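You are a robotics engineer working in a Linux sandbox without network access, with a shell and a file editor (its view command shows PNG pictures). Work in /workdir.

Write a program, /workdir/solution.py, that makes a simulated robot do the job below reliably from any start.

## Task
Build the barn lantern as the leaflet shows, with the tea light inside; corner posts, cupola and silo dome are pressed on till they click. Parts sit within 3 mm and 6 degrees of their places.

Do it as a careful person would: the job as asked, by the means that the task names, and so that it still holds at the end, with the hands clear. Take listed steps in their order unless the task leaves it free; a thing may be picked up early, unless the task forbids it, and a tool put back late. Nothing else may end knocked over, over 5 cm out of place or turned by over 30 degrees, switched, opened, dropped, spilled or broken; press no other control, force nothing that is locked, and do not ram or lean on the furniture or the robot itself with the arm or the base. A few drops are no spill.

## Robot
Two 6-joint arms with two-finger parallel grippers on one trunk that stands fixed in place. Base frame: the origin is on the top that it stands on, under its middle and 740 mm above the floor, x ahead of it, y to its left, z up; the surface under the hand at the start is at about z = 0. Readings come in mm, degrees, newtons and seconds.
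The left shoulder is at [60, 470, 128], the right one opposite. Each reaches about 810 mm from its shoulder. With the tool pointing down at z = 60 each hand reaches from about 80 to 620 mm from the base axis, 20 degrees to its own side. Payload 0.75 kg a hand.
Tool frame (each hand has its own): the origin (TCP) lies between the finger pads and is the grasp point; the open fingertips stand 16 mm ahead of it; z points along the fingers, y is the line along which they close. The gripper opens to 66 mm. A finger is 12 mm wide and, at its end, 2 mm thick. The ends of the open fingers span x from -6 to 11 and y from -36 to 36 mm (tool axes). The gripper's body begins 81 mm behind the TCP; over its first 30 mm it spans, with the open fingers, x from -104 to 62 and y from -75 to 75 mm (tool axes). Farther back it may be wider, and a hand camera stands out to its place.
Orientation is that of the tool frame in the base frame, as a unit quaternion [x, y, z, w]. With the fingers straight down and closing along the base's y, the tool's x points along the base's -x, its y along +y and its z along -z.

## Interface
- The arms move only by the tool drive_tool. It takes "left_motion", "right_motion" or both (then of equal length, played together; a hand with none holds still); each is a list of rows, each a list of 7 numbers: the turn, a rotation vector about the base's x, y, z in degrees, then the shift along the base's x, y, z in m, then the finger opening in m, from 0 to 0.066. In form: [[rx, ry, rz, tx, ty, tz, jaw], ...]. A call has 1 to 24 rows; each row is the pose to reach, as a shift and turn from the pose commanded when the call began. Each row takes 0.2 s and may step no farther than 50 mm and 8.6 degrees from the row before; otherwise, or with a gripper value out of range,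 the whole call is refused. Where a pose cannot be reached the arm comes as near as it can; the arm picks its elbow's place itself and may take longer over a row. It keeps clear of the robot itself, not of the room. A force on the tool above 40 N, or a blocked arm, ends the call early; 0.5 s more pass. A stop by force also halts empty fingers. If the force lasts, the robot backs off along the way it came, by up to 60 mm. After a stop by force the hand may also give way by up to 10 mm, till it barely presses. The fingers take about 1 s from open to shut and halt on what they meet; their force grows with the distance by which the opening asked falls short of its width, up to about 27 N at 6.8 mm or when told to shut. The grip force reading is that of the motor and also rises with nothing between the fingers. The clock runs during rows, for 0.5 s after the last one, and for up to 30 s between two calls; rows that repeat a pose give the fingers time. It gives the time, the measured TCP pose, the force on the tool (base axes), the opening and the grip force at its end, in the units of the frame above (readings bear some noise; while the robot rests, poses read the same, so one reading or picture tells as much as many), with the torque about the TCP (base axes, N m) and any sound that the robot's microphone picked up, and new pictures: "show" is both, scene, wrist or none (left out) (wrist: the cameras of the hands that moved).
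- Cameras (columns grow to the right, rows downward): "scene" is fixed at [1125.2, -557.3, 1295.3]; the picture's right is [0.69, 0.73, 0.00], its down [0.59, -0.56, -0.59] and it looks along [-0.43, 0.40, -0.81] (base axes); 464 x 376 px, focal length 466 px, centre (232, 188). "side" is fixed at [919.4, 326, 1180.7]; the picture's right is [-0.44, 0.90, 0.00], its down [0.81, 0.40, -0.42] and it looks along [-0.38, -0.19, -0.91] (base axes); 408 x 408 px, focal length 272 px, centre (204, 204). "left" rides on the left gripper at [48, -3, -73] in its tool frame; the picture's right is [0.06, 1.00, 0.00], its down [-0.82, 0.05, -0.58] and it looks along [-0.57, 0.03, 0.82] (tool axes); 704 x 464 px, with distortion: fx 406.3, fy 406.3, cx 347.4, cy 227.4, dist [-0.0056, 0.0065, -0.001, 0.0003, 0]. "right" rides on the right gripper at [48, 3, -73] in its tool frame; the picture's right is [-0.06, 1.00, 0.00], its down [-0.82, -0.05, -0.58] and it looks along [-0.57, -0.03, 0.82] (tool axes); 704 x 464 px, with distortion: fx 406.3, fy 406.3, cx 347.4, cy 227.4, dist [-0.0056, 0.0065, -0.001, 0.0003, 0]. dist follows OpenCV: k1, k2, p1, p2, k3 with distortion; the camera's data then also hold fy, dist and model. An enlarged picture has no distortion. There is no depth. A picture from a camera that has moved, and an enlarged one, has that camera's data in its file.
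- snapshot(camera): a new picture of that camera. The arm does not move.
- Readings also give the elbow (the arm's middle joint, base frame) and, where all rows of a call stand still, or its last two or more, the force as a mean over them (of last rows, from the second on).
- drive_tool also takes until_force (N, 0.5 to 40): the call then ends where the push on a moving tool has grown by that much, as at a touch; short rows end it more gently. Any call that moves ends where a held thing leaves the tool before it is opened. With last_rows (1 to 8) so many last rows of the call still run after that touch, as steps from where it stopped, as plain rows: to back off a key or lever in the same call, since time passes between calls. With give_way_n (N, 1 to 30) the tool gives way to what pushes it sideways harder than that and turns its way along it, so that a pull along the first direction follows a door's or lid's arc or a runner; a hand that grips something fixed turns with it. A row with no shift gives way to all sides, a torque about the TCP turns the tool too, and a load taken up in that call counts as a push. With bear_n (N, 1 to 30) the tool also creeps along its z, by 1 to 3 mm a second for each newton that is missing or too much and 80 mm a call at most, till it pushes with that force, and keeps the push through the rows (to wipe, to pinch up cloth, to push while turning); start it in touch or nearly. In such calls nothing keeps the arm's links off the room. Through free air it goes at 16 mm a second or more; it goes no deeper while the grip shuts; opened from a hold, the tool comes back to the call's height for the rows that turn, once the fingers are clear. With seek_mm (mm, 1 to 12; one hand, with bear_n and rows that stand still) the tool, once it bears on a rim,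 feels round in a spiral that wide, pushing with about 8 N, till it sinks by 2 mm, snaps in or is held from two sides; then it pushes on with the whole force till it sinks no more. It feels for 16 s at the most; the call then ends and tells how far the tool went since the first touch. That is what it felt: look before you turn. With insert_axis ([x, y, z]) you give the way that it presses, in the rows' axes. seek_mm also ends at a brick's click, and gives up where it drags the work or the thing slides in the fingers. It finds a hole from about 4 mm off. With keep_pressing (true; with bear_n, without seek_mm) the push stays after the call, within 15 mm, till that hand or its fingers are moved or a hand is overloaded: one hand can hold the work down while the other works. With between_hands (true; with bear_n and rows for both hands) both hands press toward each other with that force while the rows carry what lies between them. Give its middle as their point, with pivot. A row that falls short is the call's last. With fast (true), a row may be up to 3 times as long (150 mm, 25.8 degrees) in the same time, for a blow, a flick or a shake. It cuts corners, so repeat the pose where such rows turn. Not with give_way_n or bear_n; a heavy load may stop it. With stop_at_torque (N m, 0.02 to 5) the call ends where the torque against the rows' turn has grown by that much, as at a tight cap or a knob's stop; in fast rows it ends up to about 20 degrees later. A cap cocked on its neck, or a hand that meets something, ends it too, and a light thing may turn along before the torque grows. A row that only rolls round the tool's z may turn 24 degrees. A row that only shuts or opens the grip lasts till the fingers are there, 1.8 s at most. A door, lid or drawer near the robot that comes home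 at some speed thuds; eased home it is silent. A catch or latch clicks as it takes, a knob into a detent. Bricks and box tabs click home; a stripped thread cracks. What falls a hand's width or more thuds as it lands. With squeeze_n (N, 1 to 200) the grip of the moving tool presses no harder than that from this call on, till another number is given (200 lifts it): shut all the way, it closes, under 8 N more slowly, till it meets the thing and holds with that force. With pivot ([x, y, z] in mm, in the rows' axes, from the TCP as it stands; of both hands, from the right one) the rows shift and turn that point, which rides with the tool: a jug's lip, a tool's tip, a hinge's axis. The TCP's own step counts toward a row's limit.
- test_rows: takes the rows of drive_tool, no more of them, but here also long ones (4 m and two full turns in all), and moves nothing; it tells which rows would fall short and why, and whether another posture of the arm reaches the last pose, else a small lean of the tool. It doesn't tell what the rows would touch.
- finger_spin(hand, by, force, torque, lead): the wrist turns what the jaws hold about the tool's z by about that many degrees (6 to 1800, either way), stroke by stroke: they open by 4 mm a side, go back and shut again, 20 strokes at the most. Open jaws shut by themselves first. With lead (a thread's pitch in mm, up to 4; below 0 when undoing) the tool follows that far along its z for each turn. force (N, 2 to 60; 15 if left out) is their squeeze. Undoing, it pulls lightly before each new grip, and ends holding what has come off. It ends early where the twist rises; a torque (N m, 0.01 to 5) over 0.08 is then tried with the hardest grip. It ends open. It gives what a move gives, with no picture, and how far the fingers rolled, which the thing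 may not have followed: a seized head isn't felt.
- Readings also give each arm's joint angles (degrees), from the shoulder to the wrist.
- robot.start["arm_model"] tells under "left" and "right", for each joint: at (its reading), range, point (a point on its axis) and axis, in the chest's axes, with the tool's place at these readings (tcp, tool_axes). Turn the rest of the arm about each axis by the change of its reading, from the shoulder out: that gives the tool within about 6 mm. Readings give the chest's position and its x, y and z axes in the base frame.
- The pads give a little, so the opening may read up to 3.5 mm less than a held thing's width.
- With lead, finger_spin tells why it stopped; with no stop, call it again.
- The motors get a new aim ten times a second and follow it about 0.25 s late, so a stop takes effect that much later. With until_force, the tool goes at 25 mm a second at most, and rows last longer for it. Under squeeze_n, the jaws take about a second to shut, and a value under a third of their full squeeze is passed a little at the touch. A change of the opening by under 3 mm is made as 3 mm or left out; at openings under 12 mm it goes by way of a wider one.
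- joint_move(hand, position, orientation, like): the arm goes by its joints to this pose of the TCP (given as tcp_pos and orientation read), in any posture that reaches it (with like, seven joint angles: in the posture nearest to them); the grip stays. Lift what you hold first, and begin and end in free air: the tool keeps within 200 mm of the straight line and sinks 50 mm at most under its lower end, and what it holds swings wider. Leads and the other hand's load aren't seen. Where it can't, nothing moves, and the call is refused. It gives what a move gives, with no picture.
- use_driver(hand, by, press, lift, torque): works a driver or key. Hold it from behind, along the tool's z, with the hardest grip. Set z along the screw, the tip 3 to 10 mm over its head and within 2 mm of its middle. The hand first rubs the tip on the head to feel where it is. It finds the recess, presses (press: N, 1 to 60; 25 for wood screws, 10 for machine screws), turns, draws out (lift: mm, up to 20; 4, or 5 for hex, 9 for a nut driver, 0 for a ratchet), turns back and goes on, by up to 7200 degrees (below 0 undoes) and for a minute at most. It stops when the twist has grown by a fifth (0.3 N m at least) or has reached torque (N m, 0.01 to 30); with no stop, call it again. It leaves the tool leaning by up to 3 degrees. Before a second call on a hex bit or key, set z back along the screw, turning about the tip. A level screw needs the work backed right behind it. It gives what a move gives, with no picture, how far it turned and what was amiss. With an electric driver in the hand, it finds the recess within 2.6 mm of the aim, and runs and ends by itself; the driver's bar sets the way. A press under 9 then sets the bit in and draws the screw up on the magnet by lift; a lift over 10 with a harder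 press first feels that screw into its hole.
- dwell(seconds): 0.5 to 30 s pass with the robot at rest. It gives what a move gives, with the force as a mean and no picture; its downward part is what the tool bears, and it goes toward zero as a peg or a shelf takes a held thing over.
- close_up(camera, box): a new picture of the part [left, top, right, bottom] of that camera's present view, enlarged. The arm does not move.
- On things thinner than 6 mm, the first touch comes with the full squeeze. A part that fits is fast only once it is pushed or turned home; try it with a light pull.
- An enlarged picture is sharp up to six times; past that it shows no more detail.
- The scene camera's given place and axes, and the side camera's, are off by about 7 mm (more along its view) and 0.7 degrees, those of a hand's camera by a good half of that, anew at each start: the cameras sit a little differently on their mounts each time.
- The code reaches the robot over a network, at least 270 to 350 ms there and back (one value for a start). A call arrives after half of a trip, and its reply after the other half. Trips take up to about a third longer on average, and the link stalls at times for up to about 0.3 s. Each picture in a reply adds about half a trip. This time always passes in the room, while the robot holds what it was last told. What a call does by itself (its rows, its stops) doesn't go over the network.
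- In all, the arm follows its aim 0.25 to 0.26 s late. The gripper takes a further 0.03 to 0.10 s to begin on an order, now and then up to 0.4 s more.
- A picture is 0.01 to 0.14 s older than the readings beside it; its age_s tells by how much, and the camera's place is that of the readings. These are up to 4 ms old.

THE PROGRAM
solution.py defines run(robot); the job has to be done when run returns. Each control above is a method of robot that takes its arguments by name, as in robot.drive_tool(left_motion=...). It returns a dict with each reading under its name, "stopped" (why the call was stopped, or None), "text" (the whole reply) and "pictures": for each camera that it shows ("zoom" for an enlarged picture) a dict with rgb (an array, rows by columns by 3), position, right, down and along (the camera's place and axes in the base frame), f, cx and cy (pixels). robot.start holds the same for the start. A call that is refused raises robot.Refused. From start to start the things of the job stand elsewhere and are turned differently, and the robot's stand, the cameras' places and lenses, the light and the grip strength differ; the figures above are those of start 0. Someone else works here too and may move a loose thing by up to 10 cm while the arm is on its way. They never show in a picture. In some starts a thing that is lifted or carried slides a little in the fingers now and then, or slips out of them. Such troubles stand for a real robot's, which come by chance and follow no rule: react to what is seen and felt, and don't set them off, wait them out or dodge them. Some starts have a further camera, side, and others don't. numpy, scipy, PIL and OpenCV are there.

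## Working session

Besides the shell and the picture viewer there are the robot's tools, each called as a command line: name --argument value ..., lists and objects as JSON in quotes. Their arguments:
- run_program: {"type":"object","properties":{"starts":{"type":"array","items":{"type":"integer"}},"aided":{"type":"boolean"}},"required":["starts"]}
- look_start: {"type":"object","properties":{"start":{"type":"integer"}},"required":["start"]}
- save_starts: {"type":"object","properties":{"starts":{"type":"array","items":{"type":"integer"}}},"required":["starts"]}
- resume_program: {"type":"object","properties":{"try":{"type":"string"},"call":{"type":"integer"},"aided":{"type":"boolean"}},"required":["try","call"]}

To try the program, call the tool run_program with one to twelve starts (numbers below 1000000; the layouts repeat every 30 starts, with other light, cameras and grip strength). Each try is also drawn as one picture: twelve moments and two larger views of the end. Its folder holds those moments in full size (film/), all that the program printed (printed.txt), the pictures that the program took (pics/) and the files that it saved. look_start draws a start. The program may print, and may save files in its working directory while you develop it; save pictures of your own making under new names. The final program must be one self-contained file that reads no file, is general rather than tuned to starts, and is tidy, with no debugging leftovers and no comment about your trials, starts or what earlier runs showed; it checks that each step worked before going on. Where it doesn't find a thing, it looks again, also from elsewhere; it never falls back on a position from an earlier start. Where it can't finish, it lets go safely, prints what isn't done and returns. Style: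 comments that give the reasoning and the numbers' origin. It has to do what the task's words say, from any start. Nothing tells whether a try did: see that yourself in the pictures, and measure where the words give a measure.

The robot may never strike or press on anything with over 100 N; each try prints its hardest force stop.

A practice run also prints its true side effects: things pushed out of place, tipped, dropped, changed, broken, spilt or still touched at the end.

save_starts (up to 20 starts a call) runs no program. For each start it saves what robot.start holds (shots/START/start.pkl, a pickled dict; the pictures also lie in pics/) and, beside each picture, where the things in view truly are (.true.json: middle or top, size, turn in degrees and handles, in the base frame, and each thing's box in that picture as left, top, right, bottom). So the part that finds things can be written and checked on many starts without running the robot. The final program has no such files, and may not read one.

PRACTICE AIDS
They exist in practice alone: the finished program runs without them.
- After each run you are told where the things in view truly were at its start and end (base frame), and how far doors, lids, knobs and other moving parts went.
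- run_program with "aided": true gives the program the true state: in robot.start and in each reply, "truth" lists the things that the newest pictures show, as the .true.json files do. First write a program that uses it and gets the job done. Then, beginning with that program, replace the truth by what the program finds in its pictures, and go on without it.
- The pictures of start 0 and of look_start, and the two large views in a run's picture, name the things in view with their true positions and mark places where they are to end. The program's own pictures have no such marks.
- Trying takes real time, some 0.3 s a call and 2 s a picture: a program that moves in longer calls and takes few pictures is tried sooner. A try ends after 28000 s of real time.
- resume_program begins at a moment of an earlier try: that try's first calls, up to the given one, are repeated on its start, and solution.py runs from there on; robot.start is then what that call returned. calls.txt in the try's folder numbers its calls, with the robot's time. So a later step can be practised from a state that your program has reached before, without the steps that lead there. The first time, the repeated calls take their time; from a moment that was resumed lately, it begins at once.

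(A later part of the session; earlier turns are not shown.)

```bash
cd /workdir && cat src/07_hand.py src/06_arm.py
```

```text
# ----------------------------------------------------------------------------
# Hands: an arm with its body and camera, which finds its way among the things
# ----------------------------------------------------------------------------

class Setback(Exception):
    """Something didn't go as planned; a fresh look and another try may help."""


def separation(these, those, enough=30.0):
    """The least distance between two sets of bodies, less what they are grown by."""
    least, those = enough, [(b, inv(b.world)) for b in those]
    for a in these:
        A = a.world
        for b, back in those:
            T, spare = back @ A, a.grow + b.grow
            reach = (np.abs(T[:3, :3]) @ (a.shape.high - a.shape.low) + b.shape.high - b.shape.low) / 2
            if (np.abs(apply(T, a.shape.middle) - b.shape.middle) - reach).max() - spare < least:
                least = min(least, b.shape.distance(apply(T, a.shape.cloud)).min() - spare,
                            a.shape.distance(apply(inv(T), b.shape.cloud)).min() - spare)
    return least


def gripper(tool, gap):
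    """The two fingers and the palm on a tool frame."""
    return [Frame(shift(0, side * gap / 2, 0), tool, FINGERS[side], 0.5) for side in (-1, 1)] + [
        Frame(np.eye(4), tool, PALM, 3)]


def cramped(q):
    """Whether the hand would come near its own arm in these postures."""
    return (q[..., 2] > 150) | (q[..., 1] < -55)


class Camera:
    def __init__(self, robot, name, frame):
        self.robot, self.name = robot, name
        self.lens = View(robot.start["pictures"][name], frame)

    def take(self, point=None, half=0.0):
        """A new picture: all of it, or enlarged to show half mm on every side of a point."""
        share = 1 if point is None else max(2 * half * self.lens.scale(point) / self.lens.size[1], 1 / 6)
        if share > 0.8:
            return self.robot.snapshot(camera=self.name)["pictures"][self.name]
        size = np.round(self.lens.size * share)
        corner = np.clip(np.round(self.lens.project([point])[0] - size / 2), 0, self.lens.size - size)
        box = [int(edge) for edge in (*corner, *(corner + size))]
        return self.robot.close_up(camera=self.name, box=box)["pictures"]["zoom"]


class Hand(Arm):
    PACE = np.array([3.5, 3.5, 4.5, 7, 7, 7])  # degrees a row; about 180 mm a second at the tool
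    MARGIN = 25.0                              # at that pace it strays from its way by up to 15 mm

    def __init__(self, robot, name, bench):
        self.frame, self.bench, self.load, self.shunned = Frame(np.eye(4)), bench, None, []
        super().__init__(robot, name)
        self.told_mount = inv(self.reading) @ camera_pose(robot.start["pictures"][name])
        self.mount = Frame(self.told_mount, self.frame)
        self.camera = Camera(robot, name, self.mount)
        # Above its own side of the table, where it hides nothing and is in nobody's way.
        self.rest = self.solve(shift(330, 1.1 * self.link.shoulder[1], 280) @ turn("y", 180))[0]

    def read(self, reply):
        super().read(reply)
        self.frame.local = self.tool
        self.bench.clicked |= any(word in str(reply.get("heard")) for word in ("snap", "click"))

    def play(self, aims, **options):
        """As the arm's, but a stop or a lost load is a setback."""
        stop = None if super().play(aims, **options) else self.stop
        if stop and self.load:
            super().play([self.link.solve(self.aim)[0]] * 6)  # time for empty fingers to shut
        if self.load and self.gap < 1.5:
            part = self.drop_load()
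            fall = apply(part.world, part.shape.cloud)[:, 2].min() - self.bench.ground(part.middle[None])[0]
            part.local, part.doubted = shift(0, 0, -max(fall, 0)) @ part.local, True
            raise Setback(f"the {part.name} has slipped out of the {self.name} hand")
        if stop:
            raise Setback(f"the {self.name} arm has stopped: {stop}")

    def sink(self, home, at, pushes, until=-2.5):
        """Leads a point of the tool straight down toward its place at the pose home, or to a height above that.

        Whenever it doesn't get on, the next of the pushes is used. It ends at a click. Returns the height left.
        """
        height = lambda: (apply(self.tool, at) - apply(home, at))[2]
        for push in pushes:
            while (before := height()) > until and not self.bench.clicked:
                step = 2 if before < until + 14 else 6
                self.straight(shift(0, 0, before - step) @ home, 3, push=push)
                if before - height() < 0.7:
                    break
        return height()

    @contextlib.contextmanager
    def trying(self, T):
        """If the work at this tool pose ends in a setback, later plans shun the pose."""
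        self.shunned.append(T)
        yield
        self.shunned.pop()

    def drop_load(self):
        part, self.load = self.load, None
        part.put(part.world)
        return part

    def bodies(self, q=None, gap=None):
        """The arm's pieces, and what it carries, as they stand now or would at q."""
        q = self.q if q is None else q
        shoulder, elbow, _, tool = (self.root @ T for T in self.link.links(q + self.offsets))
        load = [Frame(tool @ self.load.local, None, self.load.shape)] if self.load else []
        return [*gripper(Frame(tool), self.gap if gap is None else gap),
                Frame(elbow, None, FOREARM, 4), Frame(shoulder, None, UPPER_ARM, 4), *load]

    def clearance(self, q, gap=None, ignore=(), enough=30.0):
        things = [body for body in self.bench.obstacles() if body not in ignore]
        if self.other not in ignore:
            things += [Frame(body.world, None, body.shape, body.grow + 10) for body in self.other.bodies()]
        return separation(self.bodies(q, gap), things, enough)

    def strain(self, T):
        """How awkward these tool poses are for the arm: 0 is easy, infinite is out of reach."""
        q, room = self.solve(T)
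        cost = (np.clip(10 - room, 0, None) / 8) ** 2 + (q[..., 3] / 85) ** 4
        for S in self.shunned:  # what has failed before costs more, as does all within about 15 degrees and 30 mm
            cost = cost + 1.5 * np.exp(-(((T - S)[..., :3, :] / (0.4, 0.4, 0.4, 30)) ** 2).sum((-2, -1)))
        # The robot keeps the hand off its trunk, behind the shoulders, and off the arm's own foot.
        foot = self.link.shoulder - 60 * UP
        barred = (np.abs(q[..., 0]) > 88) | (np.linalg.norm(T[..., :3, 3] - foot, axis=-1) < 165)
        return np.where((room < 1.5) | (np.abs(q[..., 3]) > 110) | cramped(q) | barred, np.inf, cost)

    def way_out(self, q, gap):
        """Short straight steps from a tight spot to where the hand is free. The list begins with q."""
        T, first = self.place(q), self.clearance(q, gap)
        back, inward = -T[:3, 2], unit((self.link.shoulder - T[:3, 3]) * (1, 1, 0))
        ways = [(min(first, self.MARGIN), [q])]
        for direction in (UP, back, UP + back, 2 * UP + inward, UP + 2 * inward) if first < self.MARGIN else ():
            path, room = [q], first
            while len(path) < 12 and room < self.MARGIN:
                P = pose(12 * len(path) * unit(direction)) @ T
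                path = path + [self.solve(P)[0]]
                room, before = self.clearance(path[-1], gap), room
                if self.strain(P) == np.inf or room < min(first, before, 12) - 1.5:
                    break
                ways.append((min(room, self.MARGIN), path))
        return max(ways, key=lambda way: way[0] - len(way[1]) / 2)[1]

    def route(self, goal):
        """Joint angles along a free way to goal: out of a tight spot, over raised points if need be, and in."""
        def raised(q, up, back):
            lift = pose(apply(turn("z", q[0]), (-back, 0, up)))
            return np.r_[q[0], self.link.solve(lift @ self.link.tool(q))[0][1:3], q[3:]]

        gap = max(self.gap, self.jaw)
        if self.clearance(goal, gap) < -3:
            return None
        way_out, way_in = self.way_out(self.q, gap), self.way_out(goal, gap)[::-1]
        ends = way_out[-1], way_in[0]
        first, last = (self.clearance(q, gap) for q in ends)
        lifts = [None, (50, 0), (30, 80), (100, 40), (90, 150), (170, 110), (170, 220)]
        ways = [[ends[0], *[raised(q, *lift) for q, lift in zip(ends, pair) if lift], ends[1]]
                for pair in itertools.product(lifts, lifts)]
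        ways = [way for way in ways if not any(map(cramped, way[1:-1]))]
        rows = lambda way: np.r_[0, np.cumsum(np.abs(np.diff(way, axis=0) / self.PACE).max(1))]
        for margin, way in itertools.product((self.MARGIN, 12), sorted(ways, key=lambda way: rows(way)[-1])):
            marks = rows(way) * self.MARGIN / margin  # a narrow way is taken more slowly
            n = int(marks[-1]) + 3
            pace = np.minimum(np.minimum(np.arange(n), np.arange(n)[::-1]) + 1, 3)  # eased at both ends
            at = np.cumsum(pace) / pace.sum() * marks[-1]
            path = np.array([np.interp(at, marks, joint) for joint in np.transpose(way)]).T
            # Near its ends a way need only be as free as they are.
            need = np.minimum(margin, np.minimum(first + 3 * at, last + 3 * (marks[-1] - at))) - 2
            if path[:, 2].min() > min(25, self.q[2] - 1) and all(
                    self.clearance(q, gap, enough=least) >= least for q, least in zip(path, need)):
                return [*way_out[1:], *path, *way_in[1:]]
        return None

    def travel(self, goal):
        """Goes to these joint angles; the other hand makes way if it has to."""
        path = self.route(goal)
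        if path is None and (aside := self.other.route(self.other.rest)):
            self.other.follow(aside)
            path = self.route(goal)
        if path is None:
            raise Setback(f"the {self.name} hand finds no free way")
        self.learnt *= 0.5  # it holds only in part for another posture
        self.follow(path)

    def park(self):
        if np.abs(self.q - self.rest).max() > 5:
            self.travel(self.rest)
        if not self.aim_known:
            self.find_aim()

    def look(self, point=None, halves=(0.0,)):
        """Views from this hand. Their camera hangs on a frame of its own, the tool as it stood then."""
        pictures = [self.camera.take(point, half) for half in halves]
        self.q = self.link.solve(camera_pose(pictures[-1]) @ inv(self.told_mount))[0]
        self.frame.local = self.tool
        camera = Frame(self.mount.local, Frame(self.tool))
        return [View(picture, camera, self.bench.screens()) for picture in pictures]

    def viewpoints(self, point, distances, elevations):
        """Postures that show a point between the open fingers: joint angles, their cost and the camera's place."""
        holds = np.array([turn("z", 90 + roll) @ shift(0, 0, -d) @ turn("x", nod) @ inv(self.mount.local)
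                          for roll in steps(75, 25) for d in distances for nod in (-14, 0, 14)])
        sights = np.array([pose(point) @ turn("z", a) @ turn("y", 90 + e)
                           for a in range(0, 360, 15) for e in elevations])
        T = (sights[:, None] @ holds).reshape(-1, 4, 4)
        cost = self.strain(T) + np.resize([0, 0.2, 0.7], len(T))
        T = T[cost < 2]
        return self.solve(T)[0], cost[cost < 2], (T @ self.mount.local)[:, :3, 3]


class Arm:
    """Moves one arm to true poses, although its joints are soft, stick and are read with offsets.

    The joints' figures come from comparing their aims with their readings, free and under load.
    """
    GIVE = np.array([0.8, 0.216, 0.252, 1.1, 0.7, 2.0])   # degrees by which a joint yields to 1 N m
    STICK = np.array([0.3, 0.18, 0.1, 0.08, 0.05, 0.3])   # degrees by which it trails when unloaded
    RUB = 0.45                                            # its friction grows by this share of the load

    def __init__(self, robot, name):
        self.robot, self.name = robot, name
        self.link = Linkage(robot.start["arm_model"][name], np.array(robot.start["chest position"]))
        self.offsets, self.root = np.zeros(6), np.eye(4)  # the joints' reading errors, and how its foot is off
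        self.learnt = np.zeros((3, 6))  # the lag beyond the model, for each way a joint can go
        self.read(robot.start)
        self.jaw = min(self.gap, 66.0)
        self.aim = self.link.tool(self.q - self.lag(self.q, np.zeros(6, int)))
        self.aim_known = False

    def read(self, reply):
        get = lambda key: reply[self.name + "_" + key]
        self.reading = pose(get("tcp_pos"), Rotation.from_quat(get("orientation")).as_matrix())
        self.q = self.link.solve(self.reading)[0]
        self.gap, self.force = get("finger_gap"), np.array(get("contact_force"))
        self.stop = reply.get("stopped") or next((reply[key] for key in reply if "out of reach" in key), None)

    def place(self, q):
        return self.root @ self.link.tool(q + self.offsets)

    @property
    def tool(self):
        return self.place(self.q)

    def solve(self, T):
        q, room = self.link.solve(inv(self.root) @ T)
        return q - self.offsets, np.minimum(room, self.link.room(q - self.offsets))

    def lag(self, q, way, force=(0, 0, 0), at=(0, 0, 0)):
        """How far the joints rest off their aim after going that way (1, -1, or 0 to stay put)."""
        sag = self.GIVE * self.link.torques(q, force, at)
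        return sag - way * (self.STICK + self.RUB * np.abs(sag)) + self.learnt[way, np.arange(6)]

    def play(self, aims, **options):
        """Sends joint aims as rows, with more rows in between where a step is too long."""
        poses, before = [], self.link.solve(self.aim)[0]
        for q in aims:
            step = untwist(inv(self.link.tool(before)) @ self.link.tool(q))
            n = int(max(np.linalg.norm(step[:3]) / 40, np.linalg.norm(step[3:]) / 7.5)) + 1
            poses += [self.link.tool(x) for x in np.linspace(before, q, n + 1)[1:]]
            before = q
        for i in range(0, len(poses), 24):
            rows = [[*untwist(T @ inv(self.aim))[3:], *(T - self.aim)[:3, 3] / 1000, self.jaw / 1000]
                    for T in poses[i:i + 24]]
            self.read(self.robot.drive_tool(**{self.name + "_motion": np.array(rows).tolist()}, **options))
            self.aim = poses[i:i + 24][-1]
            if self.stop:
                self.aim, self.aim_known = self.link.tool(self.q - self.lag(self.q, np.zeros(6, int))), False
                return False
        return True

    def find_aim(self):
        """Rows count from the last aim, which isn't told; a joint move sets it outright."""
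        self.read(self.robot.joint_move(hand=self.name, position=self.aim[:3, 3].tolist(),
                                        orientation=Rotation.from_matrix(self.aim[:3, :3]).as_quat().tolist(),
                                        like=self.link.to_reading(self.q)))
        self.aim_known = True

    def follow(self, path, push=0.0, still=0.03, **options):
        """Leads the joints along a path, each aimed ahead by as much as it will trail.

        With push, they are aimed further by as much as they yield when the fingertips press down so hard.
        """
        aims, before = [], self.q
        for q in path:
            way = (np.sign(q - before) * (np.abs(q - before) > still)).astype(int)
            aims.append(np.clip(q - self.lag(q, way, push * UP, PAD), *(self.link.limits + (1, -1)).T))
            before = np.where(way != 0, q, before)
        self.way = way
        return self.play(aims, **options)

    def straight(self, T, step=8.0, **options):
        start = self.tool
        v = untwist(inv(start) @ T)
        n = int(max(np.linalg.norm(v[:3]) / step, np.linalg.norm(v[3:]) / 5)) + 1
        return self.follow([self.solve(start @ twist(v * (i + 1) / n))[0] for i in range(n)], **options)

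    def settle(self, T, at=PAD, within=0.8):
        """Corrects until a point of the tool is about that near its place, and tells whether it is.

        Every move scatters by more than half a millimetre, so each try is content with a little less.
        """
        goal = self.solve(T)[0]
        for patience in np.linspace(1, 4, 14):
            self.learnt[self.way, np.arange(6)] += np.clip(0.3 * (self.q - goal), -0.15, 0.15) * (self.way != 0)
            miss = np.linalg.norm((apply(self.tool, at) - apply(T, at)) * (1, 1, 0.6)) / within
            if miss < patience:
                break
            if self.force[2] > 18:  # it rests on something; friction alone shows as 10 N at most in this direction
                self.straight(shift(0, 0, 0.5) @ self.tool)
                break
            self.follow([goal])
        return miss < 4

    def fingers(self, jaw, **options):
        self.jaw = float(np.clip(jaw, 0, 66))
        self.play([self.link.solve(self.aim)[0]], **options)
```

```bash
cd /workdir && awk '$2>1290 && $2<1620' runs/041_start171/calls.txt | awk '{printf "%s:%s:%s  ", $1,$2,substr($4,1,5)} END{print ""}'; ls runs/041_start171/pics | sed -n '1,12p'; cat runs/041_start171/pics/$(ls runs/041_start171/pics | grep json | sed -n 200p)
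```

```text
635:1290.4:close  636:1291.0:snaps  637:1291.5:close  638:1293.0:drive  639:1294.1:drive  640:1295.2:drive  641:1296.3:drive  642:1297.4:drive  643:1298.5:drive  644:1298.8:snaps  645:1299.4:close  646:1299.9:snaps  647:1300.5:close  648:1302.1:drive  649:1303.2:drive  650:1304.3:drive  651:1305.5:drive  652:1306.6:drive  653:1307.9:drive  654:1310.7:drive  655:1311.1:close  656:1311.7:close  657:1317.1:drive  658:1322.1:drive  659:1323.7:drive  660:1324.0:snaps  661:1324.6:close  662:1330.6:drive  663:1332.1:drive  664:1332.5:snaps  665:1333.0:close  666:1340.1:drive  667:1340.4:close  668:1341.1:close  669:1345.9:drive  670:1346.3:snaps  671:1349.0:drive  672:1349.3:snaps  673:1352.4:drive  674:1352.7:snaps  675:1356.2:drive  676:1356.6:snaps  677:1362.1:drive  678:1362.4:close  679:1370.2:drive  680:1370.6:snaps  681:1371.1:close  682:1377.1:drive  683:1378.6:drive  684:1378.9:snaps  685:1379.4:close  686:1389.9:drive  687:1393.2:drive  688:1393.6:snaps  689:1398.7:drive  690:1399.1:snaps  691:1403.8:drive  692:1404.2:snaps  693:1408.2:drive  694:1408.5:snaps  695:1411.4:drive  696:1411.8:snaps  697:1417.7:drive  698:1419.2:drive  699:1419.6:snaps  700:1422.3:drive  701:1422.6:snaps  702:1428.5:drive  703:1430.6:drive  704:1431.2:snaps  705:1433.9:drive  706:1434.2:snaps  707:1437.8:drive  708:1438.1:snaps  709:1442.1:drive  710:1442.5:snaps  711:1445.8:drive  712:1446.2:snaps  713:1451.9:drive  714:1452.3:close  715:1466.0:drive  716:1469.8:drive  717:1470.2:snaps  718:1470.7:close  719:1476.7:drive  720:1478.6:drive  721:1479.0:snaps  722:1479.5:close  723:1504.8:drive  724:1509.6:drive  725:1510.0:snaps  726:1513.5:drive  727:1513.9:snaps  728:1519.6:drive  729:1520.0:snaps  730:1523.6:drive  731:1524.0:snaps  732:1526.1:drive  733:1526.5:snaps  734:1531.1:drive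  735:1531.5:snaps  736:1537.6:drive  737:1539.5:drive  738:1539.8:snaps  739:1544.2:drive  740:1544.5:snaps  741:1546.6:drive  742:1546.9:snaps  743:1549.6:drive  744:1550.0:snaps  745:1552.6:drive  746:1553.0:snaps  747:1557.1:drive  748:1557.4:snaps  749:1563.3:drive  750:1567.0:drive  751:1567.4:close  752:1590.3:drive  753:1590.6:snaps  754:1591.2:close  755:1596.5:drive  756:1596.8:snaps  757:1597.4:close  
000_left.json
000_left.png
000_right.json
000_right.png
000_scene.json
000_scene.png
000_side.json
000_side.png
006_scene.json
006_scene.png
007_zoom.json
007_zoom.png
{"position": [436.0, 90.8, 38.1], "right": [0.8735, -0.4868, -0.0041], "down": [-0.051, -0.1, 0.9937], "along": [-0.4841, -0.8678, -0.1122], "f": 406.3, "cx": 347.4, "cy": 227.4, "fy": 406.3, "dist": [-0.0056, 0.0065, -0.001, 0.0003, 0], "model": "radial", "age_s": 0.046}
```

```bash
cd /workdir && cat src/10_plan.py src/08_bench.py
```

```text
# ----------------------------------------------------------------------------
# Planning. Pointing straight down, a hand barely reaches the middle of the table, so it pinches
# a part at a slant that suits both the place where it lies and its seat.
# ----------------------------------------------------------------------------

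APPROACH = 45.0   # the fingers come from so far back along their own line
HOVER = 14.0      # a part arrives so far above the mouth of its seat
LIFT = 22.0       # enough to draw a part out of its holder, or to swing the base over a tray's edge
AWKWARD = 3.0     # the cost of a slant of 43 degrees at both ends; worth looking for another way
HOPELESS = 9.0

# The part goes to seat.world @ spin, which for the finished lantern is the same as seat.world.
# There the fingers open to release.
Plan = collections.namedtuple("Plan", "cost hand part seat grasp spin release", defaults=[None] * 3)


def effort(hand, T, lift):
    """The cost of working at these tool poses, drawing back from them and lifting from them."""
    tilt = np.degrees(np.arccos(np.clip(-T[..., 2, 2], -1, 1)))
    lean = np.degrees(np.arcsin(np.clip(T[..., 2, 1], -1, 1)))
    strain = hand.strain(np.array([T, shift(0, 0, lift) @ T, T @ shift(0, 0, -APPROACH)])).max(0)
    return (tilt / 35) ** 2 + (lean / 20) ** 2 + strain


def crowding(gap):
    """The cost of passing things so closely. Poses are good to about 2 mm, and the shapes have 1 to spare."""
    return np.inf if gap < -1 else (max(12 - gap, 0) / 8) ** 2 + max(2 - gap, 0)


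def crowding_at(hand, part, at, grasp, lift):
    """The cost of how closely the hand comes to things at a part with pose at, behind and above it.

    Also returns the fingers' opening, which in a tight spot leaves them only 4.5 mm on each side.
    """
    T, flats = at @ grasp.tool, [body for body in hand.bench.flats() if body is not part]
    # The fingertips have to come close to the part, and to what it stands on. The height of that is known
    # well, but its edges only to 3 mm.
    near = [Frame(at, None, part.shape)] + [Frame(shift(0, 0, -3) @ body.world, None, body.shape, 3) for body in flats]

    def cost(opening):
        least = 2 + 4 * separation(gripper(Frame(T), opening), near, 3)
        coming = [(T @ shift(0, 0, -back), opening) for back in (0, APPROACH, APPROACH / 2)]
        for P, gap in *coming, (T, grasp.width), (shift(0, 0, lift) @ T, grasp.width):
            if crowding(least + hand.bench.daring) < HOPELESS:
                least = min(least, hand.clearance(hand.solve(P)[0], gap, [part, hand.other, *flats], 12))
        return crowding(least + hand.bench.daring)

    usual = cost(grasp.opening), grasp.opening
    return usual if usual[0] < 1 else min(usual, (1 + cost(grasp.width + 9), grasp.width + 9))


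def best_grasp(hand, part, start, seat):
    """The cheapest way for this hand to take the part at pose start and to put it into the seat."""
    kind = part.kind
    ends = (start, LIFT), (seat.world, seat.entry + HOVER)
    costs = np.array([effort(hand, at @ kind.tools, lift) for at, lift in ends])
    openings = {}
    while True:  # clearances take long to work out, so only the favourites are checked
        sums = costs.min(2).sum(0) + kind.costs
        row = sums.argmin()
        take, put = costs[:, row].argmin(1)
        if sums[row] >= HOPELESS:
            return Plan(HOPELESS, hand, part, seat)
        doubts = {(0, row, take), (1, row, put)} - set(openings)
        if not doubts:
            grasp = kind.grasp(row, take)._replace(opening=openings[0, row, take])
            return Plan(sums[row], hand, part, seat, grasp, kind.spins[put - take], openings[1, row, put])
        with hand.bench.expecting(seat.earlier):
            for end, _, way in doubts:
                at, lift = ends[end]
                cost, openings[end, row, way] = crowding_at(hand, part, at, kind.grasp(row, way), lift)
                costs[end, row, way] += cost


def cheapest(plans):
    return min(plans, key=lambda plan: plan.cost)


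def best_plan(bench, part, start, seat):
    return cheapest(best_grasp(hand, part, start, seat) for hand in bench.hands)


def next_plan(bench, seats):
    """Shares out the parts among one step's empty seats, and returns the plan to do first."""
    parts = [part for part in bench.loose() if part.known and part.name in [seat.name for seat in seats]]
    plans = [[part.name == seat.name and best_plan(bench, part, part.world, seat) for seat in seats] for part in parts]
    pairs = linear_sum_assignment([[plan.cost ** 2 if plan else 1e4 for plan in row] for row in plans])
    chosen = [plans[i][j] for i, j in zip(*pairs)]
    chosen = [plan for plan in chosen if plan.cost < AWKWARD] or [cheapest(chosen)]

    def hindered(plan):
        with bench.expecting(seat for seat in seats if seat is not plan.seat):
            return best_grasp(plan.hand, plan.part, plan.part.world, plan.seat).cost

    return max(chosen, key=hindered)  # first the one that the others would be most in the way of


def best_press(bench, part):
    """The hand and its pose on the part that suit best to press it home with the fingertips."""
    height, gap = part.kind.clicks
    # Slanted fingertips, 10 mm wide, touch with their lower corner.
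    touches = [turn("y", 180 - slant) @ shift(-PAD[0] - 4 * np.sign(slant), 0, -16) for slant in steps(40, 5)]
    tools = np.array([spin @ flat(0, 0, height, 45) @ touch for spin in part.kind.spins for touch in touches])
    ways = []
    for hand in bench.hands:
        costs = effort(hand, part.world @ tools, LIFT)
        ways += [(costs[i] + crowding(hand.clearance(hand.solve(part.world @ tools[i])[0], gap, [part, hand.other])),
                  hand, Grasp(tools[i], 0, gap)) for i in np.argsort(costs)[:40] if costs[i] < HOPELESS]
    cost, *best = min(ways, key=lambda way: way[0], default=[HOPELESS])
    if cost >= HOPELESS:
        raise Setback(f"no hand can press the {part.name} on")
    return best


def sweep(points, poses, things):
    """For each pose, how near the points of a body in that pose come to the things."""
    least, middle = np.full(len(poses), 30.0), points.mean(0)
    radius = np.linalg.norm(points - middle, axis=1).max()
    for thing in things:
        T = inv(thing.world) @ poses
        near = np.flatnonzero(thing.shape.distance(T[:, :3, :3] @ middle + T[:, :3, 3]) < radius + least)
        for some in np.array_split(near, len(near) * len(points) // 10000 + 1):  # in portions, to spare memory
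            P = points @ np.swapaxes(T[some, :3, :3], 1, 2) + T[some, None, :3, 3]
            gaps = thing.shape.distance(P.reshape(-1, 3)).reshape(P.shape[:2]).min(1) - thing.grow
            least[some] = np.minimum(least[some], gaps)
    return least


def passes_leaflet(hand, T):
    """For many tool poses at once, whether the forearm and the hand keep clear of the leaflet."""
    leaflet, link = hand.bench.leaflet, hand.link
    q = hand.solve(T)[0] + hand.offsets
    elbow = T.copy()
    elbow[:, :3, :3] = Rotation.from_euler("ZYX", np.c_[q[:, 0], q[:, 1] + q[:, 2] - 90, q[:, 3]], True).as_matrix()
    elbow[:, :3, 3] -= link.hand * T[:, :3, 2] + link.fore * elbow[:, :3, 0]
    ridge = leaflet.shape.cloud[leaflet.shape.cloud[:, 2] > 250]
    return ((sweep(ridge, np.linalg.inv(elbow) @ leaflet.world, [Frame(np.eye(4), None, FOREARM, leaflet.grow)]) > 10)
            & (sweep(PALM.corners, T, [leaflet, hand.bench.table]) > 6))


def one_end(hand, part, at, lift):
    """For every other way of holding the part, what it costs with the part at this pose."""
    kind = part.kind
    costs, best = effort(hand, at @ kind.tools, lift), np.full(len(kind.tools), HOPELESS)
    for row in np.flatnonzero(kind.slants % 10 == 0):
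        for way in np.argsort(costs[row]):
            if costs[row, way] < min(best[row] - 0.3, 5):
                cost = costs[row, way] + crowding_at(hand, part, at, kind.grasp(row, way), lift)[0]
                best[row] = min(best[row], cost)
    return np.tile((best + kind.costs)[:, None], kind.ways)


def other_end(hand, kind, known, poses, lift):
    """Roughly the cost of a whole move whose other end is at each of many poses."""
    best = np.full(len(poses), HOPELESS)
    for row, way in sorted(zip(*np.nonzero(known < HOPELESS)), key=known.__getitem__):
        if way % (kind.ways // 12 + 1) == 0:
            worth = np.flatnonzero(known[row, way] < best - 0.2)
            T = poses[worth] @ kind.tools[row, way]
            cost = known[row, way] + effort(hand, T, lift)
            if (good := cost < best[worth] - 0.1).any():
                good[good] = passes_leaflet(hand, T[good])
                best[worth[good]] = cost[good]
    return best


def hemmed_in(bench, part, seat):
    """Whether the part will be much harder to take once the lantern has been built up to its seat."""
    least = lambda: min(one_end(hand, part, part.world, LIFT).min() for hand in bench.hands)
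    now = least()
    with bench.expecting(seat.earlier):
        return least() > now + 1.5


def free_spots(bench, part):
    """Level spots with room for the part. What lies between the trays, the leaflet and the arms is surely table."""
    radius = part.shape.radius
    table = np.vstack([apply(t.world, t.shape.corners) for t in (bench.leaflet, *bench.trays.values())]
                      + [hand.link.shoulder for hand in bench.hands])
    rim = ConvexHull(table[:, :2]).equations
    spots = lattice(np.arange(180, 720, 25), steps(550, 25), [0])
    spots = spots[(spots[:, :2] @ rim[:, :2].T + rim[:, 2]).max(1) < -radius]
    spots[:, 2] = bench.ground(spots)
    spots = spots[spots[:, 2] < YARD]
    disc = np.vstack([np.c_[circle(r), np.full(40, 7)] for r in np.arange(radius + 15, 0, -8)])
    spots = np.array([pose(spot) for spot in spots])
    spots = spots[sweep(disc, spots, [thing for thing in bench.things() if thing is not part]) > 5]
    return [S for S in spots if np.ptp(bench.ground(apply(S, 0.8 * disc))) == 0]


def detours(bench, part, seat):
    """Plans to set the part down on a free spot, from where a better grip takes it on to its seat."""
    kind = part.kind
    rests = kind.rests[0 if kind.stands else 1:3]
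    turns = [resting(kind.shape, turn("z", yaw) @ R) for R in rests for yaw in range(0, 360, 30)]
    poses = np.array([S @ R for S in free_spots(bench, part) for R in turns]).reshape(-1, 4, 4)
    legs = [np.minimum(*[other_end(hand, kind, one_end(hand, part, at, lift), poses, LIFT) for hand in bench.hands])
            for at, lift in ((part.world, LIFT), (seat.world, seat.entry + HOVER))]
    # The vane topples unless it is set down quite upright, so the other hand should be near enough to watch that.
    far = np.maximum(*[np.linalg.norm(poses[:, :3, 3] - hand.link.shoulder, axis=1) for hand in bench.hands])
    risks = np.clip((far - 800) / 80, 0, 1.5) * (part.name == "vane") * (poses[:, 2, 2] > 0.5)
    plans, rough = [], np.hypot(*np.maximum(legs, 0)) + risks
    while len(plans) < 12 and rough.min(initial=HOPELESS) < min([HOPELESS] + [plan.cost - 0.5 for plan in plans]):
        spot = Seat(part.name, None, poses[rough.argmin()], entry=LIFT - HOVER)
        there, on = best_plan(bench, part, part.world, spot), best_plan(bench, part, spot.world, seat)
        plans.append(there._replace(cost=np.hypot(max(there.cost, 0), on.cost) + risks[rough.argmin()]))
        rough[np.linalg.norm((poses - spot.world)[:, :2, 3], axis=1) < 45] = np.inf
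    return plans


def first_seat(bench, part, seat):
    """A flat hand reaches the vane's pin from few sides, so a lying vane first goes on in the turn that suits."""
    if part.name != "vane" or part.world[2, 2] > 0.5:
        return seat
    holds = (part.kind.costs < 0) & ((part.world @ part.kind.tools)[:, 0, 2, 2] < -0.7)  # by the hub, from above
    taking = {hand: one_end(hand, part, part.world, LIFT).min() for hand in bench.hands}

    def cost(perch):
        in_two = min(max(taking[hand], 0) + one_end(hand, part, perch.world, LIFT)[holds].min() for hand in bench.hands)
        return (in_two + min(best_plan(bench, part, part.world, perch).cost, in_two + 3)
                + best_plan(bench, part, perch.world, seat).cost / 2)

    return min((Seat(part.name, seat.parent, seat.home @ R, seat.earlier) for R in yawed(0, 180, 15)), key=cost)


# ----------------------------------------------------------------------------
# Where the base should stand: both arms have to reach it, and a wall or the fence
# can only be pinched at a slant within its own plane, so its turn matters too.
# ----------------------------------------------------------------------------

GRID = (np.arange(300, 700, 20), np.arange(-300, 301, 10), np.arange(0, 360, 15))  # x, y, yaw


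def outlook(bench, steps_left, stances):
    """The squared cost of each of these steps, with the base at each stance."""
    def cost(part, seat):
        kind, best = part.kind, []
        for hand in bench.hands:
            # What can stand on the table can make a detour, and is then taken at any moderate slant.
            known = np.minimum(taking[part, hand], 2 + (kind.slants[:, None] / 30) ** 2 if kind.stands else HOPELESS)
            for row, way in zip(*np.nonzero(known < AWKWARD + 2)) if kind.ways < Kind.ROUND else ():
                grasp = kind.grasp(row, way)
                fingers = gripper(Frame(seat.world @ grasp.tool), grasp.opening)
                known[row, way] += crowding(separation(fingers, seat.earlier, 12))
            best.append(other_end(hand, kind, known, stances @ inv(bench.base.world) @ seat.world, seat.entry + HOVER))
        return np.minimum(*best) ** 2

    costs, taking = np.zeros((len(steps_left), len(stances))), {}
    for k, step in enumerate(steps_left):
        for name in sorted({seat.name for seat in step}):
            seats = [seat for seat in step if seat.name == name]
            parts = [part for part in bench.loose(name) if part.known]
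            taking.update({(p, hand): one_end(hand, p, p.world, LIFT) for p in parts for hand in bench.hands})
            table = [[cost(part, seat) for seat in seats] for part in parts]
            costs[k] += np.min([sum(row[j] for row, j in zip(table, order))
                                for order in itertools.permutations(range(len(seats)))], axis=0)
        for part, _ in taking:  # by the next step these have left their places
            part.known = False
    for part, _ in taking:
        part.known = True
    return costs


def base_moves(bench):
    """The moves that bring the base to its best stance for now: for each the hand, the grasp and the base's path.

    Also tells whether it should be moved again before some later step.
    """
    base, cells = bench.base, lattice(*GRID)
    here = np.r_[base.world[:2, 3], yaw_of(base.world) % 360]
    start = np.abs(cells - here).sum(1).argmin()
    stances = np.array([flat(x, y, 0, yaw) for x, y, yaw in cells + here - cells[start]])
    others = [thing for thing in bench.things() if thing not in bench.lantern()]
    sole = np.vstack([lattice(steps(98, 7), [-68, 68], [4]), lattice([-98, 98], steps(68, 6.8), [4]),
                      lattice(steps(75, 25), steps(50, 25), [4])])
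    clear = lambda height, things, margin: sweep(sole + height * UP, stances, things) > margin
    parts = [thing for thing in others if thing in bench.parts]
    lies = (clear(0, others, 4) & clear(0, parts, 16) & clear(12, parts, 16)) | (np.arange(len(cells)) == start)
    # While it is empty it may be lifted over the trays' edges; later it is only slid.
    swings = clear(LIFT - 4, others, 8) & clear(LIFT, parts, 16) if len(bench.lantern()) == 1 else lies
    free = np.flatnonzero(lies | swings)
    stances, lies, start, n = stances[free], lies[free], np.searchsorted(free, start), len(free)
    spots = np.c_[cells[free, :2] / (20, 10), 3.83 * np.cos(np.radians(cells[free, 2:] - (0, 90)))]
    a, b = cKDTree(spots).query_pairs(1.8, output_type="ndarray").T  # on this scale each step of the grid is 1

    # A graph with one layer for the base lying free, and one for each way of holding it. Each edge has
    # a cost, and a number of steps for which it stays open before the lantern grows into the hand's way.
    steps_left = [seats for step in bench.steps if (seats := [seat for seat in step if not seat.part])]
    holds, edges = [None], [np.zeros((0, 4))]
    for hand, row in itertools.product(bench.hands, np.flatnonzero(np.isin(base.kind.slants, steps(45, 15)))):
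        grasp = base.kind.grasp(row, 0)
        fingers, T = gripper(Frame(base.world @ grasp.tool), grasp.opening), stances @ grasp.tool
        lasts = sum(separation(fingers, [*bench.lantern()[1:], *step[0].earlier]) > 8 for step in steps_left)
        cost, q = effort(hand, T, LIFT), hand.solve(T)[0]
        if lasts and (good := cost < AWKWARD).any():
            good[good] = passes_leaflet(hand, T[good]) & (sweep(PALM.cloud[::6], T[good], others) > 15)
            joined = good[a] & good[b] & (np.abs(q[a] - q[b]).max(1) < 40)
            layer, at = n * len(holds), np.flatnonzero(good & lies)
            edges += [np.c_[at, layer + at, 0.4 + 0.15 * cost[at], np.full(len(at), lasts)],
                      np.c_[layer + a, layer + b, 0.01 * np.linalg.norm(spots[a] - spots[b], axis=1),
                            np.where(lies[a] & lies[b], lasts, 1)][joined]]
            holds.append((hand, grasp))
    edges, goal = np.vstack(edges), n * len(holds)

    def ways_on(k, ends, prices):
        """For each node the least cost of moving on to one of the ends and paying its price, and the next node."""
        i, j, weights, _ = edges[edges[:, 3] > k].T
        care = 1 + 3 * len(steps_left[k][0].earlier) ** 0.5  # the more it carries, the less gladly it is moved
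        pairs = np.r_[i, [goal] * len(ends)], np.r_[j, ends]
        graph = csr_matrix((np.r_[care * weights, prices], pairs), (goal + 1, goal + 1))
        return dijkstra(graph, directed=False, indices=goal, return_predecessors=True)

    near = np.flatnonzero(np.isfinite(ways_on(0, [start], [1])[0][:n]))
    costs, rest = outlook(bench, steps_left, stances[near]) + 1, np.zeros(n)
    for k in reversed(range(len(costs))):
        rest, onward = ways_on(k, near, costs[k] + rest[near])
    nodes = [start]
    while onward[nodes[-1]] != goal:
        nodes.append(onward[nodes[-1]])
    runs = [(holds[layer], np.array(list(run)) % n) for layer, run in itertools.groupby(nodes, lambda node: node // n)]
    moves = [(*hold, shift(0, 0, 0 if lies[run].all() else LIFT) @ stances[run]) for hold, run in runs if hold]
    return moves, rest[nodes[-1]] < costs[:, near == nodes[-1]].sum() - 0.1


# ----------------------------------------------------------------------------
# The bench: where everything is believed to be
# ----------------------------------------------------------------------------

class Thing(Frame):
    def __init__(self, name, shape=None, grow=-0.15):
        self.name, self.kind = name, KIT.get(name)
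        self.known = False    # it has been found
        self.doubted = False  # it is to be looked for before the work goes on
        super().__init__(np.eye(4), None, shape or self.kind.shape, grow)


class Seat(Frame):
    """Where a part belongs. Once filled it follows its part, and so do the seats on top of it."""

    def __init__(self, name, parent, local, earlier=(), entry=None):
        self.name, self.kind, self.part, self.entry = name, KIT[name], None, entry or KIT[name].entry
        self.earlier = earlier  # the seats of the leaflet's steps before this one's
        self.home, self.clicked, self.presses = local, False, 0
        super().__init__(local, parent, self.kind.shape)

    @property
    def done(self):
        """Whether no more is to be done for it; what two full presses leave silent is reported at the end."""
        return bool(self.part) and (self.clicked or not self.kind.clicks or self.presses >= 2)

    def alike(self, T):
        """Of the poses in which the part looks as it does at T, the one nearest to this seat's."""
        if self.kind.ways == Kind.ROUND:
            return T @ turn("z", yaw_of(inv(T) @ self.world))
        return max(T @ self.kind.spins, key=lambda S: (S * self.world)[:3, :3].sum())

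    def holds(self, part):
        """Whether the part sits in its place. The job allows 3 mm and 6 degrees; some is kept for measuring errors."""
        error = inv(self.parent.world @ self.home) @ self.alike(part.world)
        off = apply(error, self.shape.middle) - self.shape.middle
        return np.linalg.norm(off) < 2.6 and abs(yaw_of(error)) < 4 and np.linalg.norm(untwist(error)[3:]) < 5.5

    def fill(self, part):
        self.put(self.parent.world @ self.home if self.clicked else self.alike(part.world), self.parent)
        self.part, part.parent, part.local = part, self, np.eye(4)

    def clear(self):
        self.part.put(self.part.world)
        self.part, self.local = None, self.home


class Bench:
    def __init__(self, robot):
        self.table = Frame(np.eye(4), None, blocks((-500, 1500, -1500, 1500, -100, 0), spacing=3000), 0)
        self.base, self.leaflet = Thing("base"), Thing("leaflet", leaflet_shape(), 8)
        self.trays = {side: Thing("tray", tray_shape(side)) for side in (-1, 1)}
        self.parts = [Thing(name) for step in LEAFLET for name, _, _ in step]
        self.steps, self.seats, frames = [], [], {"base": self.base}
        for step in LEAFLET:
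            self.steps.append([Seat(name, frames[under], local, self.seats) for name, under, local in step])
            self.seats = self.seats + self.steps[-1]
            frames[self.seats[-1].name] = self.seats[-1]
        self.expected = []
        self.daring = 0.0     # by so many mm plans may pass things more closely than usual
        self.clicked = False  # a click has been heard since this was cleared
        self.hands = [Hand(robot, name, self) for name in ("right", "left")]
        for hand, other in (self.hands, self.hands[::-1]):
            hand.other = other

    @contextlib.contextmanager
    def keeping_high(self):
        """While it isn't known where things stand, the hands stay above the tallest part."""
        self.table.local = shift(0, 0, 100)
        try:
            yield
        finally:
            self.table.local = np.eye(4)

    @contextlib.contextmanager
    def expecting(self, seats):
        """For so long, plans count these seats as filled already."""
        before, self.expected = self.expected, self.expected + [seat for seat in seats if not seat.part]
        try:
            yield
        finally:
            self.expected = before

    def park(self):
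        for hand in sorted(self.hands, key=lambda hand: np.abs(hand.q - hand.rest).max()):
            hand.park()

    def free_hand(self, point):
        """The hand on that side of the table, unless it holds something."""
        hand = self.hands[int(point[1] > 0)]
        return hand.other if hand.load else hand

    def things(self):
        return [t for t in (self.base, self.leaflet, *self.trays.values(), *self.parts) if t.known]

    def obstacles(self):
        loads = [hand.load for hand in self.hands]
        return [self.table, *self.expected] + [thing for thing in self.things() if thing not in loads]

    def screens(self):
        return [body for hand in self.hands for body in hand.bodies()[:5]]

    def lantern(self):
        return [self.base] + [seat.part for seat in self.seats if seat.part]

    def next_seats(self):
        """What is left of the leaflet's first unfinished step."""
        return next(filter(None, ([seat for seat in step if not seat.done] for step in self.steps)), [])

    def loose(self, name=None):
        return [p for p in self.parts if p not in self.lantern() and name in (None, p.name)]

    def flats(self):
        return [self.table, self.base, *self.trays.values()]

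    def ground(self, places):
        """The height of the table, tray or base under these places."""
        heights = np.zeros(len(places))
        for thing, top in [(self.base, YARD)] + [(tray, FELT) for tray in self.trays.values()]:
            if thing.known:
                probes = np.c_[places[:, :2], np.full(len(places), 4.0)]
                heights[thing.shape.distance(apply(inv(thing.world), probes)) < 0] = top
        return heights
```

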